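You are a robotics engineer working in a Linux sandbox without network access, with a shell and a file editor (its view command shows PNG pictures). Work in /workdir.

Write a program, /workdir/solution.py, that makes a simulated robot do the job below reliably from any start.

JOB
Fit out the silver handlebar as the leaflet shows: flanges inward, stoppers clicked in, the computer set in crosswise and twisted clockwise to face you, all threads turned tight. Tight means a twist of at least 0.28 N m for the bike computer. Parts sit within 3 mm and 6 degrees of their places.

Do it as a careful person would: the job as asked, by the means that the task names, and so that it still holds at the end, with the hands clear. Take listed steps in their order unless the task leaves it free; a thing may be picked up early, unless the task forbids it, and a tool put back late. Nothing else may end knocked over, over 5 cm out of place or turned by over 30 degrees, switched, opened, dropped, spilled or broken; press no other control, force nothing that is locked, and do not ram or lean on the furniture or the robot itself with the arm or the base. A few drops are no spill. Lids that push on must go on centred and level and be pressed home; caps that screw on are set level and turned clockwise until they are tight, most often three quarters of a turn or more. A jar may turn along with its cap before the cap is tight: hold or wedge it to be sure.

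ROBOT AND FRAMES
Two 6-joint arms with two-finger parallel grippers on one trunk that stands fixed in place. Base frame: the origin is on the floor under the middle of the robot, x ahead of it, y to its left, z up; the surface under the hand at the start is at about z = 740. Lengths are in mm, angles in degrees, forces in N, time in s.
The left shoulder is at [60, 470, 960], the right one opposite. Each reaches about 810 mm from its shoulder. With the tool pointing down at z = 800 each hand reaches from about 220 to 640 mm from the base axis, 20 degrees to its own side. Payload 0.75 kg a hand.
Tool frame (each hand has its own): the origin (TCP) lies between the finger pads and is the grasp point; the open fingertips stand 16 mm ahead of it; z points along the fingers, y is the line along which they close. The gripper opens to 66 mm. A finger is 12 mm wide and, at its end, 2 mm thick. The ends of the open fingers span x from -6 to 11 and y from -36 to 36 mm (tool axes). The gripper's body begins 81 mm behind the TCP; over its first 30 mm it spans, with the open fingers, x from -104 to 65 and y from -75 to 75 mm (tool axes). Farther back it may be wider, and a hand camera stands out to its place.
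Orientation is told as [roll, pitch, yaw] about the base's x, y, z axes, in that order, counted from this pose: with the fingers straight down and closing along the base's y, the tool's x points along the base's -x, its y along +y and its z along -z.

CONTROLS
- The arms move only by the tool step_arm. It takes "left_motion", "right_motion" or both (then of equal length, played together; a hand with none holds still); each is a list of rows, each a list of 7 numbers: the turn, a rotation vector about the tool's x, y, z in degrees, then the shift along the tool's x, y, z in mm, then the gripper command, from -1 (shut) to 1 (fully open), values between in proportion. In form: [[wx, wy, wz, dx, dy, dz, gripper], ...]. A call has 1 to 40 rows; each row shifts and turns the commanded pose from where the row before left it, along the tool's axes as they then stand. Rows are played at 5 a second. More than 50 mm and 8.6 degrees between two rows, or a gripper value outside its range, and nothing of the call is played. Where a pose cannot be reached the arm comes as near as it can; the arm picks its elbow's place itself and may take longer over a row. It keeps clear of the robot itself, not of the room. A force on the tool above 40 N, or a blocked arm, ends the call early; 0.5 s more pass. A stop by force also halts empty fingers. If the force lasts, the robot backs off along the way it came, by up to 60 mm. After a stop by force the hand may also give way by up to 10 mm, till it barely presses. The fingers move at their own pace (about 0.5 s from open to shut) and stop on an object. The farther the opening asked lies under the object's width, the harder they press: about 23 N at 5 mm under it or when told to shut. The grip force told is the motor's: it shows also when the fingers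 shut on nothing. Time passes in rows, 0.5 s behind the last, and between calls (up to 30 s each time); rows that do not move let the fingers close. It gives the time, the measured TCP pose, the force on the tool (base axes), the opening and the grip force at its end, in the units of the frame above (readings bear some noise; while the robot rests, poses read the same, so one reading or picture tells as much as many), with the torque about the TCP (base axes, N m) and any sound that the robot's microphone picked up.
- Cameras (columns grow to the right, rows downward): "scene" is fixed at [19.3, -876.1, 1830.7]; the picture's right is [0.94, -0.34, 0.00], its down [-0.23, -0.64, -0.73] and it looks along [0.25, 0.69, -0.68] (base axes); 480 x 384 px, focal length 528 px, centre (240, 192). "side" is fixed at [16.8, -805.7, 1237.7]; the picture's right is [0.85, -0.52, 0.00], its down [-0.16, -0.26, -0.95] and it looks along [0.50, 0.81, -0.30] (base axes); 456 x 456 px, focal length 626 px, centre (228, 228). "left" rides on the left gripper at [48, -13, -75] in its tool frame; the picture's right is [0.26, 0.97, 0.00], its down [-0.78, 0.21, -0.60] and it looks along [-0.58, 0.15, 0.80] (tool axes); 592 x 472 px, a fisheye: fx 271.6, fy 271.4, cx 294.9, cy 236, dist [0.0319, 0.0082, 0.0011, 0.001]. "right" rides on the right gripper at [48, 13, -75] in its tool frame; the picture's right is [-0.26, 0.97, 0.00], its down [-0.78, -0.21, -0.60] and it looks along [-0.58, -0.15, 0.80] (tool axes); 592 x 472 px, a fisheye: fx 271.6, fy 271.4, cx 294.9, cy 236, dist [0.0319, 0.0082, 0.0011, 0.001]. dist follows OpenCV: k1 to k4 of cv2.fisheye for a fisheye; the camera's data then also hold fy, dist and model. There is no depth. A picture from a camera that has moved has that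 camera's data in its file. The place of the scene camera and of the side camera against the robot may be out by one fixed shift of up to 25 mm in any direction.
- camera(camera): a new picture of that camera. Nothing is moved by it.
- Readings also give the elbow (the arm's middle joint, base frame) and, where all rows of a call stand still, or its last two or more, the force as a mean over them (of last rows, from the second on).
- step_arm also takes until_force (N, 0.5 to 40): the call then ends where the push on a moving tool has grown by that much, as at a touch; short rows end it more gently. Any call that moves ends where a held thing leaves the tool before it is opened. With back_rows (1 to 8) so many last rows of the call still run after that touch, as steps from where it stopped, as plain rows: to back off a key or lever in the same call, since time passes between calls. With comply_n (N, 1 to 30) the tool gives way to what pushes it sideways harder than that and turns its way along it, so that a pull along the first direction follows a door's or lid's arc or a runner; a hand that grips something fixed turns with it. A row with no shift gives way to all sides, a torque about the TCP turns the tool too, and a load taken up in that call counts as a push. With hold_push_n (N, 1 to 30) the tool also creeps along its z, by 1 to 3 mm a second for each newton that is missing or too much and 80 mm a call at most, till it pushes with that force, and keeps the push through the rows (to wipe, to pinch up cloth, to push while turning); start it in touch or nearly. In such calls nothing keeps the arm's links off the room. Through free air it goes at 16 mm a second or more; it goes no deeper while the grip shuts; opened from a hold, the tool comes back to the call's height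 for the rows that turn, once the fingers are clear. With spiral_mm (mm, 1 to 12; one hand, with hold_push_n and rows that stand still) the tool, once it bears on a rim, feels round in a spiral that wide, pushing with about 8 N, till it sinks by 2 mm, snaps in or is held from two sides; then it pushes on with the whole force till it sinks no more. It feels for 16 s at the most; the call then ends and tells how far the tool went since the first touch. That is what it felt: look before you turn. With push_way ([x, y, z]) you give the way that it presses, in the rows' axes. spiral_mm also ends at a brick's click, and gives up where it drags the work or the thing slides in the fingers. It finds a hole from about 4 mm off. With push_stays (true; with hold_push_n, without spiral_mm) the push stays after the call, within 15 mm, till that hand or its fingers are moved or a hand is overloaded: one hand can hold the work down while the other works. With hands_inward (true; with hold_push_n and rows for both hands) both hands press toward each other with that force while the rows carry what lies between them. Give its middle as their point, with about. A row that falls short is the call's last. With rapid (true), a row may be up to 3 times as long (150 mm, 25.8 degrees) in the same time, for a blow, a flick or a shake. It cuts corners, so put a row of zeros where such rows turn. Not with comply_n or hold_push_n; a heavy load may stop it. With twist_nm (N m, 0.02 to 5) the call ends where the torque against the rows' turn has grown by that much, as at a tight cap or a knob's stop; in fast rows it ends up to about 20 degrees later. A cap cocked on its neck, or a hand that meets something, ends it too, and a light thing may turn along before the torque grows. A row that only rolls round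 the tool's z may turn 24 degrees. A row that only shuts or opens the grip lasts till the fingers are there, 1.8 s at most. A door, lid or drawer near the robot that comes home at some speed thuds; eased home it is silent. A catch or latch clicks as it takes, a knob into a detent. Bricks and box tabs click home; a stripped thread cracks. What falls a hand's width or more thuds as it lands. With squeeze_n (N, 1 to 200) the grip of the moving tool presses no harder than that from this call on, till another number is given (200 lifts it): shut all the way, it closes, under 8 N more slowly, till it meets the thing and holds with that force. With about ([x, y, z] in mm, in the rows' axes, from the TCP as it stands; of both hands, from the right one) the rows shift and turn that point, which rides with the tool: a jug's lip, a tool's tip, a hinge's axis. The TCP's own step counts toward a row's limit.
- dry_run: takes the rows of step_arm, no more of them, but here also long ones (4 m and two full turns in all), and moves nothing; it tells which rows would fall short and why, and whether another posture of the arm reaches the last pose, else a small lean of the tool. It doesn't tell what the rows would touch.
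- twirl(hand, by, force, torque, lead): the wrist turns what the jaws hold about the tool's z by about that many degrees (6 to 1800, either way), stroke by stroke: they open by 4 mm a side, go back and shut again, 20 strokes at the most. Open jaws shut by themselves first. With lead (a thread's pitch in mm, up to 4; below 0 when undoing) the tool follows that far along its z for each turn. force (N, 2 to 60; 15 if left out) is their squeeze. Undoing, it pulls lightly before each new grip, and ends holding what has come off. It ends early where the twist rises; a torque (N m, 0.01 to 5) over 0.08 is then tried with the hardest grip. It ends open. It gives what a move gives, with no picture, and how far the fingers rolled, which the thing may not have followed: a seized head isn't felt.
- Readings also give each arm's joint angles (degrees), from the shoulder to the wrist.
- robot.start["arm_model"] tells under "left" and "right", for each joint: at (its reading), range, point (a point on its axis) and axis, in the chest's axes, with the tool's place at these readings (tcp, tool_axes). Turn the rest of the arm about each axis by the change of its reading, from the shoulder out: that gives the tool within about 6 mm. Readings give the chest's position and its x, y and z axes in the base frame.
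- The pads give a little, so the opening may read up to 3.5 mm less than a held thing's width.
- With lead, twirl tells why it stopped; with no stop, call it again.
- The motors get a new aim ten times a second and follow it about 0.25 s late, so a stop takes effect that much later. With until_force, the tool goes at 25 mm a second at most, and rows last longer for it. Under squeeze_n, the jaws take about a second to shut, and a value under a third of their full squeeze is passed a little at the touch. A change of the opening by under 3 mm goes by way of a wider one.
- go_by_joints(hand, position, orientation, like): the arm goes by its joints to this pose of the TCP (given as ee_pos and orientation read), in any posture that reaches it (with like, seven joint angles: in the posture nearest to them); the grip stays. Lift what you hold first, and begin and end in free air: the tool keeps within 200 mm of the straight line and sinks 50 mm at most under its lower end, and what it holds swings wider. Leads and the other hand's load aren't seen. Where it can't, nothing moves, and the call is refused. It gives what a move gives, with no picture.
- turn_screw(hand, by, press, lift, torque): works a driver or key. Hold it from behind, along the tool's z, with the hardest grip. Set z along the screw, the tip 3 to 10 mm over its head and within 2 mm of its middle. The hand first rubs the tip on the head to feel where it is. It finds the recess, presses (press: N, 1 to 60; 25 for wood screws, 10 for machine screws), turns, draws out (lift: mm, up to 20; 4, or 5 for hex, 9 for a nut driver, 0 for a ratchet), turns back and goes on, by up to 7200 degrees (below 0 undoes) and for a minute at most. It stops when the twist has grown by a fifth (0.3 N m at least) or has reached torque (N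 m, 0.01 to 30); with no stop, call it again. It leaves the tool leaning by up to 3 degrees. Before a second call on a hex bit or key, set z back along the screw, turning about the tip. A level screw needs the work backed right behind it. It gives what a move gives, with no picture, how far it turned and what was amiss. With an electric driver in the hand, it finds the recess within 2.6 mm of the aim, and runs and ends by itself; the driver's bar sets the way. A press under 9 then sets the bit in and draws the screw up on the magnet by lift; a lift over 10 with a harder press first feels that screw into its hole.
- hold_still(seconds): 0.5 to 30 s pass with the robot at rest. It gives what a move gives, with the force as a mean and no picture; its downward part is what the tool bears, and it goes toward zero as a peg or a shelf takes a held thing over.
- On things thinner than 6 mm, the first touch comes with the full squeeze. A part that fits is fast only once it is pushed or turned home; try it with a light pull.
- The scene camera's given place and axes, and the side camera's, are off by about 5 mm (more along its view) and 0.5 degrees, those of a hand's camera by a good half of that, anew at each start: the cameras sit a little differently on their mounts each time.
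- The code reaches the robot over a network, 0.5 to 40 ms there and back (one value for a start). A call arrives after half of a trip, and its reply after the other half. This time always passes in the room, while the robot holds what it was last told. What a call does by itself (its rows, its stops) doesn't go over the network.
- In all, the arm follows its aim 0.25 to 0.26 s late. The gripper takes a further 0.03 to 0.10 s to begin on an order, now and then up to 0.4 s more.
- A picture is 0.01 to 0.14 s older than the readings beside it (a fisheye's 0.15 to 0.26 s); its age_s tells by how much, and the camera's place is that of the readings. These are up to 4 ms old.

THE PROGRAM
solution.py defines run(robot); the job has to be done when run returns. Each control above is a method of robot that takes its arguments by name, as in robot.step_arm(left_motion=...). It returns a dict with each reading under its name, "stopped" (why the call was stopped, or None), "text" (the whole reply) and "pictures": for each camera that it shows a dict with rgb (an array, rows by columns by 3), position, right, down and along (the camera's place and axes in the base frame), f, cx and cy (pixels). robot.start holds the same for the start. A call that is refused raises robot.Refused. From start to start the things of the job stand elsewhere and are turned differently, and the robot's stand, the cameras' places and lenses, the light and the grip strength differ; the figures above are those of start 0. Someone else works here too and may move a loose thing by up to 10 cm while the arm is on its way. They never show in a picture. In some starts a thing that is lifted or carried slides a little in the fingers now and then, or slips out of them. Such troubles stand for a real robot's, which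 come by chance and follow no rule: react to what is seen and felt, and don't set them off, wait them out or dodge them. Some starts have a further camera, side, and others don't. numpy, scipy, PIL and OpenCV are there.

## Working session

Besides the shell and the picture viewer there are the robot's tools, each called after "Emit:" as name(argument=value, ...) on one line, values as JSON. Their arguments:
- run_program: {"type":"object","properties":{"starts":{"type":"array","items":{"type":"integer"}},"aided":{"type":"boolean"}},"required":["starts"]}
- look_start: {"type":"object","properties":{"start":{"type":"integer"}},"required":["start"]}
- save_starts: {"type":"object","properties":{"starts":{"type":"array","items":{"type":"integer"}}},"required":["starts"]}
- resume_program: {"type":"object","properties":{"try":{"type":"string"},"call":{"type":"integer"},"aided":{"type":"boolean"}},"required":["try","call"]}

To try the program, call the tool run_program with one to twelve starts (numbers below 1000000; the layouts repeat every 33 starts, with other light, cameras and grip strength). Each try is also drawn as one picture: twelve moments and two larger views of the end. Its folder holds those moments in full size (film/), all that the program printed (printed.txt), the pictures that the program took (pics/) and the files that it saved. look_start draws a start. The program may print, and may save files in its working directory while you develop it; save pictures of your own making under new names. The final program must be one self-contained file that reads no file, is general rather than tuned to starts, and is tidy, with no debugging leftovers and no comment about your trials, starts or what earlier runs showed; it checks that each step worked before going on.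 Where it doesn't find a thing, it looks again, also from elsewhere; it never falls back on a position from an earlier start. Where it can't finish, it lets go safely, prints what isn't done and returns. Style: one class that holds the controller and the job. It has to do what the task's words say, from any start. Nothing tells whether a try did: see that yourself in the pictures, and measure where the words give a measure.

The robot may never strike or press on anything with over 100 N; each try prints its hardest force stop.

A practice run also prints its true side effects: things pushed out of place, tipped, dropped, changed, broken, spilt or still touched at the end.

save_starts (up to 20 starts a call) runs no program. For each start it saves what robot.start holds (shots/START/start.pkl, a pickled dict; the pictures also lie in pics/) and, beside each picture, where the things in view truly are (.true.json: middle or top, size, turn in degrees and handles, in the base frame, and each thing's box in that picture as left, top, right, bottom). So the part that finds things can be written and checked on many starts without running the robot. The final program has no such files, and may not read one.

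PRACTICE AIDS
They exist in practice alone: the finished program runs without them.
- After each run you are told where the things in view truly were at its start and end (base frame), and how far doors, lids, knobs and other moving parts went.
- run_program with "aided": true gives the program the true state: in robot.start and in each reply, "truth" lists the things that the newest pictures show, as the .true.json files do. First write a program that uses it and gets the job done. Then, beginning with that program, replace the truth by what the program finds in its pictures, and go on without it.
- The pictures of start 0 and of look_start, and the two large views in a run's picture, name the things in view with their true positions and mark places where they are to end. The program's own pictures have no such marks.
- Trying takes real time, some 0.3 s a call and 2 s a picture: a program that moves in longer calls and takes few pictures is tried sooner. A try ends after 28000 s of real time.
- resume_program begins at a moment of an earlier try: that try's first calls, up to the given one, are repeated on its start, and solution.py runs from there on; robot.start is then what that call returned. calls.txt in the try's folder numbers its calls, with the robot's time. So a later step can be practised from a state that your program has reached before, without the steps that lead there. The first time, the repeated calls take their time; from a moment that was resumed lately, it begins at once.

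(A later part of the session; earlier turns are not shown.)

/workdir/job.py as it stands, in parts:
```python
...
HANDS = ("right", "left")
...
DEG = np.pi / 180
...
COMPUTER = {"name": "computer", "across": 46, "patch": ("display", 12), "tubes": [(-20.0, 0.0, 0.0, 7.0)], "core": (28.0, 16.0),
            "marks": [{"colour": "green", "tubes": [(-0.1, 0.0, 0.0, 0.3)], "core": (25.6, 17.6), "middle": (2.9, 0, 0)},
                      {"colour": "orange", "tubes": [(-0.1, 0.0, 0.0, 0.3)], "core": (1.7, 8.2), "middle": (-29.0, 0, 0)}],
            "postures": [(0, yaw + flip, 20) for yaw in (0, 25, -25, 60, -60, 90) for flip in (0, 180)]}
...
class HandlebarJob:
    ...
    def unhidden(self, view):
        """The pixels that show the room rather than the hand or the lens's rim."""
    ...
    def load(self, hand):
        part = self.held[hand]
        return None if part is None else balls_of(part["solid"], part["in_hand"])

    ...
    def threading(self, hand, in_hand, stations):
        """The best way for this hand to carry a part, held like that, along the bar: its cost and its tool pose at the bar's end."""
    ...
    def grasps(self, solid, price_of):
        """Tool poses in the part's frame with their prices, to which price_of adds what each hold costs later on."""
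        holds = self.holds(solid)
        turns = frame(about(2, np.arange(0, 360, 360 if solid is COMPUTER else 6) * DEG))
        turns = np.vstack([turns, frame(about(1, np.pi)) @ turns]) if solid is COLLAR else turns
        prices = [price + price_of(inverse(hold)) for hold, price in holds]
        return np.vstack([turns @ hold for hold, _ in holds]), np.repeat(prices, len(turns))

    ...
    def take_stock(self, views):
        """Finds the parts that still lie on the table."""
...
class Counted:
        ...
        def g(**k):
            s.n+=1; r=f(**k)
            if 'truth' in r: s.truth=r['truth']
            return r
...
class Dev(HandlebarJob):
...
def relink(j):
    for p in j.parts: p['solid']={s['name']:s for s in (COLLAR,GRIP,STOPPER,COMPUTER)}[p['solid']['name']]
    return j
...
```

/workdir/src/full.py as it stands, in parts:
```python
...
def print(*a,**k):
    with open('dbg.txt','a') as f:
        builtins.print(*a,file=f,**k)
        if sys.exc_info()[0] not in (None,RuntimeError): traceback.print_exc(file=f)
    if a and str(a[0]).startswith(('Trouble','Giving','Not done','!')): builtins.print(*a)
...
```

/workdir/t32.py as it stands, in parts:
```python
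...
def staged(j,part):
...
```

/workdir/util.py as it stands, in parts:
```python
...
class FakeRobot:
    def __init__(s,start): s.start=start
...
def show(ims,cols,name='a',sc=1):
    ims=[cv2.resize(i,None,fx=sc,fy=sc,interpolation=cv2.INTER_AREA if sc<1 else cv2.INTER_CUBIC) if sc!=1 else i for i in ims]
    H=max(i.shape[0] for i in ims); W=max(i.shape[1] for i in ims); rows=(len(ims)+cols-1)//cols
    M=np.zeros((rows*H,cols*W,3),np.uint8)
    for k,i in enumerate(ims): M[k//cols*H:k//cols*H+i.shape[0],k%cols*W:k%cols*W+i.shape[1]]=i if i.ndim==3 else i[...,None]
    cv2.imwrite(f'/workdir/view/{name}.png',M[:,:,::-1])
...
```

```bash
cd /workdir && cat > t35.py <<'E'
from t32 import *
import warnings; warnings.simplefilter('error')
for run in sys.argv[1:]:
    j=relink(load(run,fresh=False)); V=j.views[-20:]; th={(t['name'],tuple(t['centre'])):t for v in V for t in v['truth'] or []}
    t0=time.time()
    try: j.take_stock(V)
    except Exception as e: import traceback; sys.stdout.write(traceback.format_exc()[-600:])
    sys.stdout.write('%s mount %s %.0fs\n'%(run,j.stand[:2,3].round(),time.time()-t0)); used=set()
    for part in list(j.parts):
        T=part['pose']; solid=part['solid']; k=min((k for k in th if solid['name'] in k[0] and 'rest' not in k[0]),key=lambda k:np.linalg.norm(T[:3,3]-k[1])); used.add(k)
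        hand='left' if T[1,3]>j.stand[1,3] else 'right'; res=''
        if solid is not COMPUTER:
            seat={'collar':128.7,'grip':67.5,'stopper':-4.4}[solid['name']]; stations=np.linspace(-solid["tubes"][-1][1]-25,seat,3)
            j.uses={hand:j.grasps(solid,lambda ih:j.threading(hand,ih,stations)[0])}; res=staged(j,part); part['pose']=T
        sys.stdout.write('   %s %s off %s tilt %.0f (%s) %s\n'%(solid['name'],T[:3,3].round(),(T[:3,3]-k[1]).round(),np.arccos(T[2,2])/DEG,th[k]['tilt'],res))
    sys.stdout.write('   missed %s\n'%[(k[0][-7:],k[1],th[k]['tilt']) for k in th if k not in used and re.search('collar|flanged|stopper|computer',k[0])])
E
python3 t35.py 041_start43 041_start50 041_start52 041_start53 041_start56
```

```text
041_start43 mount [565. -18.] 17s
   collar [367. -43. 755.] off [-2. -1.  0.] tilt 90 (90) r r0 c9
   collar [371. 378. 773.] off [ 1. -3.  1.] tilt 90 (90) l r0 c7
   stopper [396.  98. 761.] off [-1. -3.  8.] tilt 180 (0) l r0 c0
   stopper [ 390. -187.  761.] off [-4. -1.  8.] tilt 180 (0) r r0 c0
   computer [286.  53. 760.] off [-2. -1. 10.] tilt 3 (0) 
   missed [(' collar', (-1638.0, -13.0, 15.0), 90), ('ed grip', (760.0, 325.0, 757.0), 92), (' collar', (762.0, -427.0, 755.0), 90), ('ed grip', (-939.0, -537.0, 17.0), 92)]
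    return _methods._mean(a, axis=axis, dtype=dtype,
           ~~~~~~~~~~~~~~^^^^^^^^^^^^^^^^^^^^^^^^^^^
                          out=out, **kwargs)
                          ^^^^^^^^^^^^^^^^^^
    warnings.warn("Mean of empty slice.", RuntimeWarning, stacklevel=2)
    ~~~~~~~~~~~~~^^^^^^^^^^^^^^^^^^^^^^^^^^^^^^^^^^^^^^^^^^^^^^^^^^^^^^
RuntimeWarning: Mean of empty slice.
041_start50 mount [565. -18.] 3s
   missed [(' collar', (366.0, 383.0, 772.0), 90), (' collar', (457.0, 191.0, 744.0), 180), ('ed grip', (512.0, 267.0, 757.0), 92), (' collar', (70.0, 175.0, 61.0), 90), (' collar', (527.0, -470.0, 744.0), 0), ('ed grip', (553.0, -499.0, 757.0), 92), ('stopper', (250.0, 147.0, 753.0), 0), ('stopper', (430.0, -102.0, 752.0), 68), ('omputer', (335.0, -73.0, 750.0), 0)]
041_start52 mount [619. -67.] 11s
   grip [327. 180. 758.] off [0. 1. 1.] tilt 88 (92) l r0 c4
   collar [472. 391. 755.] off [ 2.  1. -0.] tilt 90 (90) l r0 c2
   collar [497. 124. 773.] off [ 2. -1.  1.] tilt 89 (90) l r-0 c30
   collar [ 399. -349.  773.] off [ 1. -3.  1.] tilt 90 (90) r r0 c3
   collar [ 399. -162.  773.] off [ 0. -3.  1.] tilt 91 (90) r r0 c3
   stopper [ 468. -435.  762.] off [ 1. -3.  9.] tilt 180 (0) r r0 c0
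   stopper [295. 182. 763.] off [ 1.  1. 10.] tilt 179 (0) l r0 c2
   computer [ 303. -266.  761.] off [ 0. -3. 11.] tilt 1 (0) 
   missed [('ed grip', (746.0, -361.0, 757.0), 92)]
041_start53 mount [618. -19.] 25s
   grip [ 530. -218.  757.] off [-1. -3. -0.] tilt 88 (92) FAIL
   grip [492. 153. 758.] off [ 1. -2.  1.] tilt 88 (92) l r0 c11
   collar [393. 286. 755.] off [ 2. -1.  0.] tilt 89 (90) l r0 c3
   collar [ 398. -309.  772.] off [-3. -2.  0.] tilt 90 (90) r r0 c4
   stopper [ 563. -207.  762.] off [-2. -4.  9.] tilt 179 (0) FAIL
   stopper [533. 162. 758.] off [ 2. -3.  5.] tilt 2 (0) FAIL
   computer [ 315. -215.  759.] off [-1. -1.  9.] tilt 1 (0) 
   missed [(' collar', (143.0, 78.0, 61.0), 89), (' collar', (834.0, -291.0, 755.0), 90)]
041_start56 mount [619.  33.] 9s
   collar [441. -76. 775.] off [ 2. -1. -0.] tilt 89 (90) r r0 c4
   collar [ 430. -270.  772.] off [ 1. -2.  0.] tilt 90 (91) r r0 c5
   stopper [ 347. -136.  763.] off [ 1. -2. 10.] tilt 179 (0) r r0 c0
   stopper [418. 104. 761.] off [ 2. -2.  8.] tilt 179 (0) l r0 c0
   computer [336.  82. 761.] off [ 1. -1. 11.] tilt 0 (0) 
   missed [(' collar', (582.0, 703.0, 755.0), 90), (' collar', (753.0, 461.0, 15.0), 90), ('ed grip', (706.0, 296.0, 757.0), 92), ('ed grip', (9.0, -415.0, 17.0), 92)]Exception ignored in: <_io.FileIO name='/workdir/runs/041_start43/log.pkl' mode='rb' closefd=True>
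Traceback (most recent call last):
  File "/workdir/util.py", line 8, in load
    d=pickle.load(open(f'/workdir/runs/{run}/{name}.pkl','rb'))
ResourceWarning: unclosed file <_io.BufferedReader name='/workdir/runs/041_start43/log.pkl'>
Exception ignored in: <_io.FileIO name='/workdir/runs/041_start50/log.pkl' mode='rb' closefd=True>
Traceback (most recent call last):
  File "/workdir/util.py", line 8, in load
    d=pickle.load(open(f'/workdir/runs/{run}/{name}.pkl','rb'))
ResourceWarning: unclosed file <_io.BufferedReader name='/workdir/runs/041_start50/log.pkl'>
Exception ignored in: <_io.FileIO name='/workdir/runs/041_start52/log.pkl' mode='rb' closefd=True>
Traceback (most recent call last):
  File "/workdir/util.py", line 8, in load
    d=pickle.load(open(f'/workdir/runs/{run}/{name}.pkl','rb'))
ResourceWarning: unclosed file <_io.BufferedReader name='/workdir/runs/041_start52/log.pkl'>
Exception ignored in: <_io.FileIO name='/workdir/runs/041_start53/log.pkl' mode='rb' closefd=True>
Traceback (most recent call last):
  File "/workdir/util.py", line 8, in load
    d=pickle.load(open(f'/workdir/runs/{run}/{name}.pkl','rb'))
ResourceWarning: unclosed file <_io.BufferedReader name='/workdir/runs/041_start53/log.pkl'>
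Exception ignored in: <_io.FileIO name='/workdir/runs/041_start56/log.pkl' mode='rb' closefd=True>
Traceback (most recent call last):
  File "/workdir/util.py", line 8, in load
    d=pickle.load(open(f'/workdir/runs/{run}/{name}.pkl','rb'))
ResourceWarning: unclosed file <_io.BufferedReader name='/workdir/runs/041_start56/log.pkl'>
```

```bash
cd /workdir && python3 - <<'E' 2>&1 | grep -v Warn | tail -30
from util import *
j=relink(load('041_start50',fresh=False)); V=j.views[-20:]; ims=[]
for v in V:
    rgb=v['rgb'].astype(np.float32); usable=rgb[::4,::4][j.unhidden(v)[::4,::4]>0]+1
    tint=np.log(usable[:,:2]/usable[:,1:]); g=(np.abs(tint)<.2).all(1)&(usable[:,1]>45)&(usable.max(1)<245)
    g2=g&(np.abs(tint-np.median(tint[g],axis=0))<.05).all(1)
    sys.stdout.write('%d %s %d %d %d %s\n'%(v['n'],v['hand'],len(usable),g.sum(),g2.sum(),np.median(tint,axis=0).round(2)))
    if g2.sum()<800: ims.append(v['rgb'])
show(ims[:3],3,'a',.6)
E
```

```text
0 right 10265 8662 8100 [ 0.02 -0.01]
1 left 10124 37 32 [0.29 0.17]
2 right 10265 8526 7983 [ 0.02 -0.01]
3 left 10124 34 14 [0.3  0.17]
4 right 10265 7878 7275 [0.02 0.  ]
5 left 10124 22 7 [0.3  0.17]
6 right 10265 8452 7984 [ 0.02 -0.01]
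7 left 10124 13 5 [0.29 0.17]
8 right 10265 8118 7818 [0.02 0.  ]
9 left 10124 7 3 [0.3  0.17]
10 right 10265 8437 8178 [ 0.02 -0.01]
11 left 10124 6 0 [0.29 0.18]
12 right 10265 8363 7678 [ 0.02 -0.  ]
13 left 10124 76 62 [0.29 0.17]
14 right 10265 7677 6992 [ 0.02 -0.01]
15 left 10124 31 19 [0.3  0.17]
16 right 10265 8279 7492 [ 0.02 -0.01]
17 left 10124 5 2 [0.3  0.17]
18 right 10265 8308 8096 [ 0.02 -0.01]
19 left 10124 4 2 [0.3  0.17]
```

View /workdir/view/a.png

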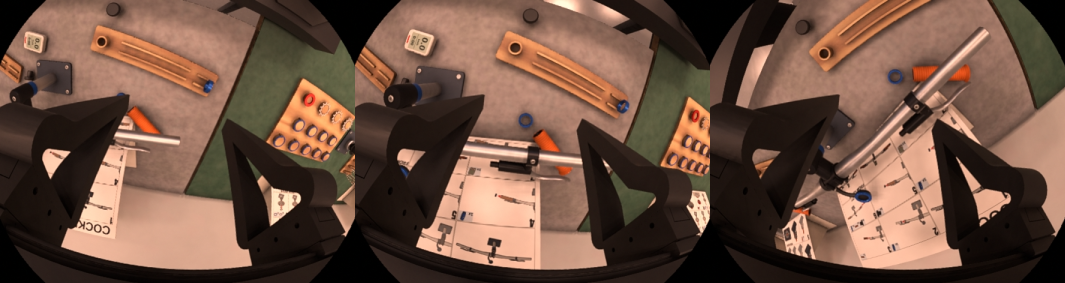

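Emit:
save_starts(starts=[60,61,62,63,64,65,66,67,68,69,70,71,72,73,74,75,76,77,78,79])

```text
shots/60: start.pkl, pics/000_scene.true.json, pics/000_right.true.json, pics/000_left.true.json, pics/000_side.true.json
shots/61: start.pkl, pics/000_scene.true.json, pics/000_right.true.json, pics/000_left.true.json, pics/000_side.true.json
shots/62: start.pkl, pics/000_scene.true.json, pics/000_right.true.json, pics/000_left.true.json, pics/000_side.true.json
shots/63: start.pkl, pics/000_scene.true.json, pics/000_right.true.json, pics/000_left.true.json, pics/000_side.true.json
shots/64: start.pkl, pics/000_scene.true.json, pics/000_right.true.json, pics/000_left.true.json, pics/000_side.true.json
shots/65: start.pkl, pics/000_scene.true.json, pics/000_right.true.json, pics/000_left.true.json, pics/000_side.true.json
shots/66: start.pkl, pics/000_scene.true.json, pics/000_right.true.json, pics/000_left.true.json, pics/000_side.true.json
shots/67: start.pkl, pics/000_scene.true.json, pics/000_right.true.json, pics/000_left.true.json, pics/000_side.true.json
shots/68: start.pkl, pics/000_scene.true.json, pics/000_right.true.json, pics/000_left.true.json, pics/000_side.true.json
shots/69: start.pkl, pics/000_scene.true.json, pics/000_right.true.json, pics/000_left.true.json, pics/000_side.true.json
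shots/70: start.pkl, pics/000_scene.true.json, pics/000_right.true.json, pics/000_left.true.json, pics/000_side.true.json
shots/71: start.pkl, pics/000_scene.true.json, pics/000_right.true.json, pics/000_left.true.json, pics/000_side.true.json
shots/72: start.pkl, pics/000_scene.true.json, pics/000_right.true.json, pics/000_left.true.json, pics/000_side.true.json
shots/73: start.pkl, pics/000_scene.true.json, pics/000_right.true.json, pics/000_left.true.json, pics/000_side.true.json
shots/74: start.pkl, pics/000_scene.true.json, pics/000_right.true.json, pics/000_left.true.json, pics/000_side.true.json
shots/75: start.pkl, pics/000_scene.true.json, pics/000_right.true.json, pics/000_left.true.json, pics/000_side.true.json
shots/76: start.pkl, pics/000_scene.true.json, pics/000_right.true.json, pics/000_left.true.json, pics/000_side.true.json
shots/77: start.pkl, pics/000_scene.true.json, pics/000_right.true.json, pics/000_left.true.json, pics/000_side.true.json
shots/78: start.pkl, pics/000_scene.true.json, pics/000_right.true.json, pics/000_left.true.json, pics/000_side.true.json
shots/79: start.pkl, pics/000_scene.true.json, pics/000_right.true.json, pics/000_left.true.json, pics/000_side.true.json
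```

Emit:
save_starts(starts=[80,81,82,83,84,85,86,87,88,89,90,91,92,93,94,95,96,97,98,99])

```text
shots/80: start.pkl, pics/000_scene.true.json, pics/000_right.true.json, pics/000_left.true.json, pics/000_side.true.json
shots/81: start.pkl, pics/000_scene.true.json, pics/000_right.true.json, pics/000_left.true.json, pics/000_side.true.json
shots/82: start.pkl, pics/000_scene.true.json, pics/000_right.true.json, pics/000_left.true.json, pics/000_side.true.json
shots/83: start.pkl, pics/000_scene.true.json, pics/000_right.true.json, pics/000_left.true.json, pics/000_side.true.json
shots/84: start.pkl, pics/000_scene.true.json, pics/000_right.true.json, pics/000_left.true.json, pics/000_side.true.json
shots/85: start.pkl, pics/000_scene.true.json, pics/000_right.true.json, pics/000_left.true.json, pics/000_side.true.json
shots/86: start.pkl, pics/000_scene.true.json, pics/000_right.true.json, pics/000_left.true.json, pics/000_side.true.json
shots/87: start.pkl, pics/000_scene.true.json, pics/000_right.true.json, pics/000_left.true.json, pics/000_side.true.json
shots/88: start.pkl, pics/000_scene.true.json, pics/000_right.true.json, pics/000_left.true.json, pics/000_side.true.json
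shots/89: start.pkl, pics/000_scene.true.json, pics/000_right.true.json, pics/000_left.true.json, pics/000_side.true.json
shots/90: start.pkl, pics/000_scene.true.json, pics/000_right.true.json, pics/000_left.true.json, pics/000_side.true.json
shots/91: start.pkl, pics/000_scene.true.json, pics/000_right.true.json, pics/000_left.true.json, pics/000_side.true.json
shots/92: start.pkl, pics/000_scene.true.json, pics/000_right.true.json, pics/000_left.true.json, pics/000_side.true.json
shots/93: start.pkl, pics/000_scene.true.json, pics/000_right.true.json, pics/000_left.true.json, pics/000_side.true.json
shots/94: start.pkl, pics/000_scene.true.json, pics/000_right.true.json, pics/000_left.true.json, pics/000_side.true.json
shots/95: start.pkl, pics/000_scene.true.json, pics/000_right.true.json, pics/000_left.true.json, pics/000_side.true.json
shots/96: start.pkl, pics/000_scene.true.json, pics/000_right.true.json, pics/000_left.true.json, pics/000_side.true.json
shots/97: start.pkl, pics/000_scene.true.json, pics/000_right.true.json, pics/000_left.true.json, pics/000_side.true.json
shots/98: start.pkl, pics/000_scene.true.json, pics/000_right.true.json, pics/000_left.true.json, pics/000_side.true.json
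shots/99: start.pkl, pics/000_scene.true.json, pics/000_right.true.json, pics/000_left.true.json, pics/000_side.true.json
```

```bash
cd /workdir && cat > t36.py <<'E'
from util import *
rows=[]
for d in sorted(glob.glob('shots/*/start.pkl'),key=lambda d:int(d.split('/')[1])):
    s=pickle.load(open(d,'rb')); j=HandlebarJob.__new__(Dev); Dev.__init__(j,FakeRobot(s))
    for h in HANDS:
        v={'hand':h,'rgb':np.array(s['pictures'][h]['rgb'],np.uint8),'width':66.,'lens':j.lens[h]}
        rgb=v['rgb'].astype(np.float32); m=j.unhidden(v)>0; u=rgb[m]+1; t=np.log(u[:,:2]/u[:,1:]); t0=np.median(t[u[:,1]>30],axis=0); g=(np.abs(t-t0)<.06).all(1)
        grey=rgb.mean(2); hp=grey-cv2.GaussianBlur(grey,(0,0),1); noise=np.median(np.abs(hp[m]))*1.48
        gr=np.hypot(*np.gradient(cv2.GaussianBlur(grey,(0,0),.5))); gr2=np.hypot(*np.gradient(cv2.GaussianBlur(grey,(0,0),2)))
        rows.append((int(d.split('/')[1]),h[0],*t0,np.percentile(u[g][:,1],25),np.median(u[g][:,1]),(u.max(1)>250).mean(),noise,np.percentile(gr,99.5)/np.percentile(gr2,99.5),g.mean()))
A=np.array([r[2:] for r in rows])
for k,name in enumerate(('r/g','g/b','p25','med','sat','noise','sharp','greyfrac')):
    o=np.argsort(A[:,k]); f=lambda i:'%d%s:%.2f'%(*rows[i][:2],A[i,k])
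    sys.stdout.write('%s lo %s | med %.2f | hi %s\n'%(name,' '.join(map(f,o[:5])),np.median(A[:,k]),' '.join(map(f,o[-5:]))))
print(len(rows))
E
python3 t36.py
```

```text
r/g lo 70l:-0.10 80r:-0.08 84r:-0.04 72l:-0.04 97l:-0.04 | med 0.03 | hi 29r:0.11 88l:0.11 61r:0.11 62l:0.12 3r:0.12
g/b lo 80r:-0.07 84r:-0.06 19l:-0.04 70l:-0.03 69r:-0.02 | med 0.05 | hi 2l:0.12 82l:0.13 24r:0.15 24l:0.15 8l:0.15
p25 lo 96r:48.00 22r:49.00 88l:52.00 22l:54.00 82l:58.00 | med 90.00 | hi 0r:125.00 93r:133.00 3l:134.00 64l:140.00 69l:143.00
med lo 96r:85.00 22r:91.00 66r:92.00 10l:97.00 94r:97.00 | med 116.00 | hi 68r:154.00 93r:154.00 3l:156.00 64l:163.00 69l:191.00
sat lo 0l:0.00 2r:0.00 4l:0.00 4r:0.00 5l:0.00 | med 0.00 | hi 84r:0.06 69l:0.07 28l:0.07 93r:0.09 80r:0.10
noise lo 90l:0.81 88l:0.84 4l:0.84 0l:0.85 83l:0.85 | med 1.06 | hi 80r:1.30 18r:1.30 35r:1.32 93r:1.38 69l:1.41
sharp lo 65r:1.67 4r:1.71 4l:1.73 24r:1.74 90l:1.75 | med 2.14 | hi 89r:2.59 15l:2.59 94l:2.60 77r:2.61 96l:2.67
greyfrac lo 0l:0.52 3l:0.53 6l:0.55 16l:0.57 98l:0.59 | med 0.79 | hi 92r:0.88 4r:0.89 26r:0.89 31r:0.90 27r:0.90
152
```

```bash
cd /workdir && ls runs/041_start50/pics | head -5 && ls runs/041_start50/pics | wc -l && python3 - <<'E'
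import glob, numpy as np, cv2, sys
for run in sorted(glob.glob('runs/03[589]*')+glob.glob('runs/04*')):
    out=[]
    for h in ('left','right'):
        T=[]
        for f in sorted(glob.glob(run+'/pics/*%s.png'%h))[::3]:
            u=cv2.imread(f)[30:230:3,120:470:3,::-1].reshape(-1,3)+1.; u=u[u[:,1]>30]; T.append(np.r_[np.median(np.log(u[:,:2]/u[:,1:]),axis=0),np.median(u[:,1])])
        T=np.array(T)
        if len(T): out.append('%s n%d first %s med %s rng rg %.2f..%.2f lum %d..%d'%(h[0],len(T),T[0,:2].round(2),np.median(T,0)[:2].round(2),T[:,0].min(),T[:,0].max(),T[:,2].min(),T[:,2].max()))
    print(run[5:],*out)
E
```

```text
000_left.json
000_left.png
000_right.json
000_right.png
000_scene.json
124
035_start0 l n16 first [0.05 0.06] med [0.05 0.04] rng rg 0.05..0.07 lum 87..121 r n12 first [ 0.   -0.02] med [ 0.   -0.02] rng rg 0.00..0.02 lum 91..145
035_start16 l n13 first [0.03 0.05] med [0.03 0.04] rng rg 0.02..0.05 lum 86..111 r n14 first [0.05 0.04] med [0.05 0.05] rng rg 0.05..0.07 lum 89..157
035_start2 l n29 first [0.08 0.12] med [0.08 0.12] rng rg -0.20..0.10 lum 73..122 r n45 first [0.08 0.12] med [0.08 0.11] rng rg 0.07..0.09 lum 79..139
035_start21 l n14 first [0.04 0.04] med [0.05 0.04] rng rg 0.04..0.06 lum 80..127 r n13 first [0.02 0.04] med [0.03 0.04] rng rg 0.02..0.04 lum 79..123
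035_start4 l n17 first [0.04 0.05] med [0.04 0.05] rng rg 0.03..0.05 lum 79..139 r n13 first [0.04 0.05] med [0.05 0.06] rng rg 0.04..0.06 lum 87..123
038_start1 l n15 first [0.02 0.08] med [0.02 0.08] rng rg 0.01..0.03 lum 84..168 r n14 first [0.03 0.08] med [0.03 0.08] rng rg 0.02..0.05 lum 90..142
038_start11 l n14 first [0.06 0.02] med [0.06 0.01] rng rg -0.21..0.08 lum 78..115 r n16 first [ 0.03 -0.02] med [0.04 0.  ] rng rg 0.03..0.05 lum 96..150
038_start12 l n19 first [0.08 0.07] med [0.08 0.07] rng rg 0.05..0.10 lum 72..118 r n30 first [0.1  0.07] med [0.1  0.07] rng rg 0.08..0.11 lum 53..149
038_start2 l n12 first [0.08 0.12] med [0.09 0.13] rng rg -0.17..0.10 lum 85..122 r n16 first [0.08 0.12] med [0.08 0.12] rng rg 0.07..0.09 lum 82..130
038_start21 l n15 first [0.04 0.04] med [0.05 0.04] rng rg 0.04..0.06 lum 75..142 r n14 first [0.02 0.04] med [0.03 0.05] rng rg 0.02..0.04 lum 91..143
039_start0 l n24 first [0.05 0.06] med [0.05 0.04] rng rg 0.05..0.07 lum 87..148 r n19 first [ 0.   -0.02] med [ 0.   -0.02] rng rg -0.01..0.02 lum 63..145
039_start12 l n12 first [0.08 0.07] med [0.08 0.07] rng rg 0.05..0.10 lum 79..118 r n17 first [0.1  0.07] med [0.1  0.07] rng rg 0.08..0.11 lum 91..152
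039_start14 l n20 first [0.02 0.07] med [0.03 0.07] rng rg 0.02..0.04 lum 68..136 r n16 first [0.01 0.06] med [0.01 0.06] rng rg 0.01..0.02 lum 85..118
039_start15 l n28 first [0.05 0.02] med [0.05 0.02] rng rg 0.04..0.06 lum 94..177 r n23 first [0.03 0.01] med [0.03 0.01] rng rg 0.02..0.04 lum 100..157
039_start18 l n16 first [ 0.01 -0.01] med [ 0.01 -0.02] rng rg -0.02..0.02 lum 90..140 r n20 first [-0.01  0.  ] med [0.   0.01] rng rg -0.02..0.01 lum 64..151
040_start33 l n16 first [0.06 0.04] med [0.07 0.04] rng rg 0.06..0.09 lum 74..137 r n12 first [ 0.07 -0.02] med [ 0.08 -0.01] rng rg 0.07..0.09 lum 92..148
040_start36 l n16 first [-0.02  0.02] med [-0.02  0.02] rng rg -0.02..0.00 lum 96..168 r n13 first [-0.04 -0.01] med [-0.04 -0.01] rng rg -0.04..-0.02 lum 102..138
040_start39 l n12 first [0.09 0.12] med [0.09 0.12] rng rg 0.08..0.11 lum 76..114 r n17 first [0.12 0.16] med [0.12 0.16] rng rg 0.12..0.13 lum 86..161
040_start42 l n16 first [0.11 0.1 ] med [0.11 0.1 ] rng rg 0.09..0.13 lum 73..153 r n25 first [0.1  0.09] med [0.1  0.09] rng rg 0.09..0.12 lum 94..188
040_start48 l n15 first [0.03 0.07] med [0.03 0.07] rng rg 0.03..0.05 lum 100..159 r n13 first [0.04 0.09] med [0.04 0.08] rng rg 0.03..0.05 lum 84..132
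041_start43 l n11 first [0.03 0.03] med [0.03 0.03] rng rg 0.03..0.04 lum 86..142 r n10 first [0.06 0.06] med [0.05 0.06] rng rg 0.05..0.06 lum 102..148
041_start50 l n10 first [0.3  0.17] med [0.3  0.17] rng rg 0.30..0.31 lum 79..124 r n11 first [0.03 0.  ] med [0.02 0.  ] rng rg 0.02..0.03 lum 91..143
041_start52 l n9 first [0.12 0.1 ] med [0.12 0.1 ] rng rg 0.11..0.13 lum 94..121 r n11 first [0.12 0.13] med [0.12 0.13] rng rg 0.11..0.13 lum 83..105
041_start53 l n10 first [0.01 0.  ] med [0.01 0.01] rng rg 0.01..0.02 lum 104..134 r n10 first [0.   0.05] med [0.   0.05] rng rg 0.00..0.01 lum 92..129
041_start56 l n11 first [0.02 0.01] med [0.02 0.01] rng rg 0.01..0.03 lum 100..165 r n10 first [0.03 0.03] med [0.03 0.04] rng rg 0.03..0.03 lum 118..174
```

```bash
cd /workdir && wc -l src/*.py && cat src/00_head.py src/30_vision.py
```

```text
   137 src/00_head.py
    91 src/05_shapes.py
    76 src/06_room.py
   218 src/10_arm.py
    96 src/20_calib.py
   104 src/30_vision.py
    94 src/35_find.py
   211 src/40_plan.py
    59 src/45_survey.py
   101 src/50_pick.py
   209 src/55_bar.py
   268 src/60_computer.py
    46 src/70_job.py
     4 src/90_run.py
    54 src/dev_base.py
    29 src/e1.py
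    18 src/e10.py
    28 src/e11.py
    22 src/e12.py
    11 src/e13.py
    17 src/e14.py
    27 src/e15.py
    24 src/e2.py
    37 src/e3.py
    11 src/e4.py
    35 src/e5.py
    20 src/e6.py
    32 src/e7.py
    19 src/e8.py
     8 src/e9.py
    35 src/ex_lib.py
    11 src/full.py
     4 src/quiet.py
  2156 total
"""Fits out the handlebar: collar, grip, collar and stopper on each side, then the computer."""
import re

import cv2
import numpy as np
from scipy.ndimage import gaussian_filter, gaussian_filter1d, label, maximum_filter, maximum_filter1d, minimum_filter1d
from scipy.sparse.csgraph import dijkstra
from scipy.spatial.transform import Rotation
from scipy.special import softmax

HANDS = ("right", "left")
SIDE = {"right": -1.0, "left": 1.0}
EX, EY, EZ = np.eye(3)
DEG = np.pi / 180
TABLE = 740.0
OPEN = 66.0
RELEASE = 43.0
ATTEMPTS = 5

# Poses of the left hand, which the right one mirrors: position, yaw and lean.
SURVEY = [((330, 300, 1040), 0, 0), ((400, 170, 990), 0, -15), ((420, 200, 1000), 60, 0), ((430, 400, 950), 90, 0),
          ((430, 420, 930), 90, 30), ((330, 380, 900), 30, 10), ((330, 200, 940), 0, 25), ((320, 230, 930), -60, 0),
          ((380, 250, 980), -100, -15), ((280, 160, 960), 0, -10)]
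SHIFTS = ((0, 0, 0), (-25, -30, 30), (-10, 35, 50))
PARKED = ((300, 490, 1040), 0, 0)


def unit(v):
    v = np.asarray(v, float)
    return v / (np.linalg.norm(v, axis=-1, keepdims=True) + 1e-12)


def turn(v):
    """Rotation matrices of rotation vectors."""
    return Rotation.from_rotvec(np.array(v, float)).as_matrix()


def turn_of(R):
    return Rotation.from_matrix(np.array(R, float)).as_rotvec()


def about(axis, angle):
    """Rotation matrices about the coordinate axis 0, 1 or 2."""
    angle = np.asarray(angle, float)
    R = np.zeros(angle.shape + (3, 3))
    i, j = (axis + 1) % 3, (axis + 2) % 3
    R[..., axis, axis] = 1
    R[..., i, i] = R[..., j, j] = np.cos(angle)
    R[..., j, i] = np.sin(angle)
    R[..., i, j] = -np.sin(angle)
    return R


def frame(R=np.eye(3), p=(0, 0, 0)):
    R, p = np.asarray(R, float), np.asarray(p, float)
    T = np.zeros(np.broadcast_shapes(R.shape[:-2], p.shape[:-1]) + (4, 4))
    T[..., :3, :3], T[..., :3, 3], T[..., 3, 3] = R, p, 1
    return T


def axis_frame(p, z, y):
    """The frame at p with this z axis and its y axis as near as can be to y."""
    z = unit(z)
    x = unit(np.cross(y, z))
    return frame(np.stack([x, np.cross(z, x), z], -1), p)


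def inverse(T):
    return np.linalg.inv(T)


def apply(T, points):
    return np.asarray(points, float) @ T[:3, :3].T + T[:3, 3]


def shifted(T, by):
    return frame(p=by) @ T


def nudged(T, x):
    """T shifted by x[:3] and turned about its own origin by x[3:], both in the outer axes."""
    return frame(turn(x[3:6]) @ T[:3, :3], T[:3, 3] + x[:3])


def difference(A, B):
    """The nudge that takes B to A."""
    return np.r_[A[:3, 3] - B[:3, 3], turn_of(A[:3, :3] @ B[:3, :3].T)]


def wrap(angle):
    return (angle + np.pi) % (2 * np.pi) - np.pi


def downward(p, yaw=0.0, lean=0.0):
    """A tool pose: fingers down, leant away from the camera's side, then turned about the vertical."""
    return frame(about(2, yaw * DEG) @ about(1, np.pi - lean * DEG), p)


def holding(part, along=0.0, roll=0.0, pitch=0.0, depth=3.0):
    """The tool pose whose pads lie across the part's z axis, with the camera on the side that this axis points to."""
    across = np.array([[0, -1, 0], [0, 0, -1], [1, 0, 0]])
    return part @ frame(about(2, roll * DEG) @ across @ about(1, pitch * DEG), along * EZ) @ frame(p=(-3.5, 0, -depth))


def flush(pitch, depth):
    """Where along a collar or a stopper's head the pads lie when no finger stands out ahead of it."""
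    sin, cos = np.sin(pitch * DEG), np.cos(pitch * DEG)
    return 4.3 - max(6 * cos + (15 - depth) * sin, (11.5 - 0.24 * depth) * cos - 8 * sin)


def clasping(flip, lean, along, roll=0.0, depth=6.0):
    """The tool pose, in the computer's frame, whose pads lie on its long sides."""
    return frame(about(0, roll * DEG), (along, 0, -depth)) @ downward((0, 0, 0), flip, lean) @ frame(p=(-3.5, 0, -6))


def to_pixels(lens, points):
    """Pixels of points that are given in the frame of a fisheye camera."""
    r = np.hypot(points[..., 0], points[..., 1]) + 1e-9
    angle = np.arctan2(r, points[..., 2])
    scale = angle * np.polyval(np.r_[lens["dist"][::-1], 1], angle ** 2) / r
    return np.stack([lens["cx"] + lens["f"] * scale * points[..., 0],
                     lens["cy"] + lens["fy"] * scale * points[..., 1]], -1)


def to_rays(lens, pixels):
    x, y = (pixels[..., 0] - lens["cx"]) / lens["f"], (pixels[..., 1] - lens["cy"]) / lens["fy"]
    r = angle = np.hypot(x, y) + 1e-9
    for _ in range(6):
        angle = r / np.polyval(np.r_[lens["dist"][::-1], 1], angle ** 2)
    return np.stack([np.sin(angle) * x / r, np.sin(angle) * y / r, np.cos(angle)], -1)


def sample(image, pixels):
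    flat = pixels.reshape(-1, pixels.shape[-2], 2).astype(np.float32)
    values = cv2.remap(image, flat, None, cv2.INTER_LINEAR, borderMode=cv2.BORDER_REPLICATE)
    return values.reshape(pixels.shape[:-1] + image.shape[2:])

    # ------------------------------------------------------------------ fitting outlines

    def unhidden(self, view):
        """The pixels that show the room rather than the hand or the lens's rim."""
        if "free" not in view:
            lens, seat = view["lens"], self.mount[view["hand"]]
            size = view["rgb"].shape[1::-1]
            grid = np.stack(np.meshgrid(np.linspace(0, size[0], 74), np.linspace(0, size[1], 59)), -1)
            rays = to_rays(lens, grid)
            margin = np.minimum(rays @ seat[2, :3] - 0.2, rays[..., 2] - 0.44).astype(np.float32)
            free = (cv2.resize(margin, size) > 0).astype(np.uint8)
            for side in (-1, 1):
                for piece in FINGER:
                    corners = apply(inverse(seat), (np.array(piece) + EY * view["width"] / 2) * [1, side, 1])
                    flat = corners[:, :2] / np.maximum(corners[:, 2:], 1)
                    hull = unit(corners[cv2.convexHull(flat.astype(np.float32), returnPoints=False)[:, 0]])
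                    edge = np.linspace(hull, np.roll(hull, -1, 0), 8, axis=1).reshape(-1, 3)
                    cv2.fillPoly(free, [np.round(to_pixels(lens, edge)).astype(np.int32)], 0)
            view["free"] = cv2.erode(free, np.ones((5, 5), np.uint8))
        return view["free"]

    def in_sight(self, view, pixels):
        return sample(cv2.copyMakeBorder(self.unhidden(view), 1, 1, 1, 1, cv2.BORDER_CONSTANT, value=0), pixels + 1)

    def balanced(self, view):
        """The picture scaled so that the table's grey is one in each channel."""
        rgb = view["rgb"].astype(np.float32)
        usable = rgb[::4, ::4][self.unhidden(view)[::4, ::4] > 0] + 1
        tint = np.log(usable[:, :2] / usable[:, 1:])
        grey = (np.abs(tint) < 0.2).all(1) & (usable[:, 1] > 45) & (usable.max(1) < 245)
        grey &= (np.abs(tint - np.median(tint[grey], axis=0)) < 0.05).all(1)
        return rgb / np.median(usable[grey], axis=0)

    def evidence(self, view, colour):
        """A picture that is the higher the more a pixel has this colour."""
        if colour not in view:
            rgb = view["plain"] if "plain" in view else cv2.GaussianBlur(self.balanced(view), (0, 0), 0.6)
            red, green, blue = np.moveaxis(rgb, -1, 0)
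            light = rgb.mean(2)
            view[colour] = {"blue": lambda: np.clip((blue - red) / (light + 0.25), 0, 1),
                            "orange": lambda: np.clip((red - green) / (light + 0.25) - 0.15, 0, 1),
                            "dark": lambda: np.clip(1.2 - 1.2 * rgb.max(2) - 1.5 * np.ptp(rgb, axis=2), 0, 1),
                            "green": lambda: np.clip((8 * green - 4 * (red + blue)) / (light + 0.25), 0, 1),
                            "display": lambda: np.clip(6 * green - 3 * (red + blue), 0, 1) * (light > 0.8),
                            "plain": lambda: rgb,
                            "metal": lambda: 1.5 * np.log(rgb + 0.2)}[colour]()
        return view[colour]

    def edges(self, solid, T, view, reach):
        """For each outline point in sight: its direction, how far off the picture's edge is (mm), pixels per mm, contrast."""
        local = inverse(self.camera(view)) @ T
        points, normals = outline(solid, inverse(local)[:3, 3])
        if len(points) < 4:
            return None
        pixels = to_pixels(view["lens"], apply(local, points))
        across = (to_pixels(view["lens"], apply(local, points + 0.1 * normals)) - pixels) / 0.1
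        scale = np.linalg.norm(across, axis=1)
        seen = self.in_sight(view, pixels[:, None] + unit(across)[:, None] * np.array([[-2], [2]])).min(1) > 0
        if seen.sum() < 4:
            return None
        points, normals, pixels, across, scale = (a[seen] for a in (points, normals, pixels, across, scale))
        half = int(np.ceil(2 * np.clip(reach * np.median(scale), 1.5, 30)))
        steps = np.arange(-half - 6, half + 7) / 2
        probes = pixels[:, None] + steps[:, None] * unit(across)[:, None]
        sideways = unit(across)[:, None, ::-1] * [1, -1]
        fall, change = (np.mean([sample(self.evidence(view, colour), probes + k * sideways) for k in (-1, 0, 1)], axis=0)
                        for colour in (solid["colour"], "plain"))
        fall, change = fall[:, :-4] - fall[:, 4:], change[:, :-4] - change[:, 4:]
        if fall.ndim == 3:
            fall = np.linalg.norm(fall - gaussian_filter1d(fall, 4, axis=1), axis=2)
        fall = fall * (minimum_filter1d(self.in_sight(view, probes), 5, axis=1)[:, 2:-2] > 0)
        fall = (fall * (fall >= maximum_filter1d(fall, 3, axis=1)))[:, 4:-4]
        rows, best = np.arange(len(fall)), (fall / (1 + (2 * steps[6:-6] / half) ** 2)).argmax(1)
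        # The colour score finds the edge; the plain colours, which blur evenly, place it.
        near = change[rows[:, None], best[:, None] + np.arange(1, 8)]
        near = (near * unit(near[:, 2:5].sum(1))[:, None]).sum(2)
        peak = near[:, 1:-1].argmax(1)
        before, top, after = (near[rows, peak + k] for k in range(3))
        between = np.clip((after - before) / np.maximum(2 * top - before - after, 1e-6), -1, 1) / 2
        return points, normals, (steps[6:-6][best] + (peak - 2 + between) / 2) / scale, scale, fall[rows, best]

    def fit(self, solid, guess, views, spread, axes=np.eye(4), reaches=(6, 4, 2.5, 1.5, 1, 0.7)):
        """Lays the solid's outline on the pictures' edges; gives its pose and the share of the outline that is met.

        spread holds the guess's uncertainty along and about the axes of that frame, in mm and degrees."""
        T, share = guess, 0.0
        own = np.kron(np.eye(2), axes[:3, :3].T @ guess[:3, :3])
        firmness = own.T @ np.diag((np.array(spread) * np.repeat([1, DEG], 3)) ** -2.0) @ own
        for reach in reaches:
            found = [e for e in (self.edges(shape, T, view, reach) for shape in solid.get("marks", [solid]) for view in views) if e]
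            if not found:
                return guess, 0.0
            points, normals, off, scale, contrast = (np.concatenate(column) for column in zip(*found))
            J = np.c_[normals, np.cross(points, normals)]
            trust = np.clip(contrast / 0.15, 0, 1) ** 2 * (contrast > 0.03)
            noise = np.maximum(0.5 / scale + 0.1, reach / 4)
            gone, x = difference(inverse(guess) @ T, np.eye(4)), np.zeros(6)
            for width in (3, 2, 1.5, 1.5):
                weight = trust / (1 + ((off - J @ x) / (width * noise)) ** 2) ** 2 / (8 * noise ** 2)
                x = np.linalg.solve(J.T @ (J * weight[:, None]) + firmness, J.T @ (weight * off) - firmness @ gone)
            T = T @ nudged(np.eye(4), x)
            share = (trust * (np.abs(off - J @ x) < 2 * noise)).sum() / max(len(off), 25)
        return T, share
```

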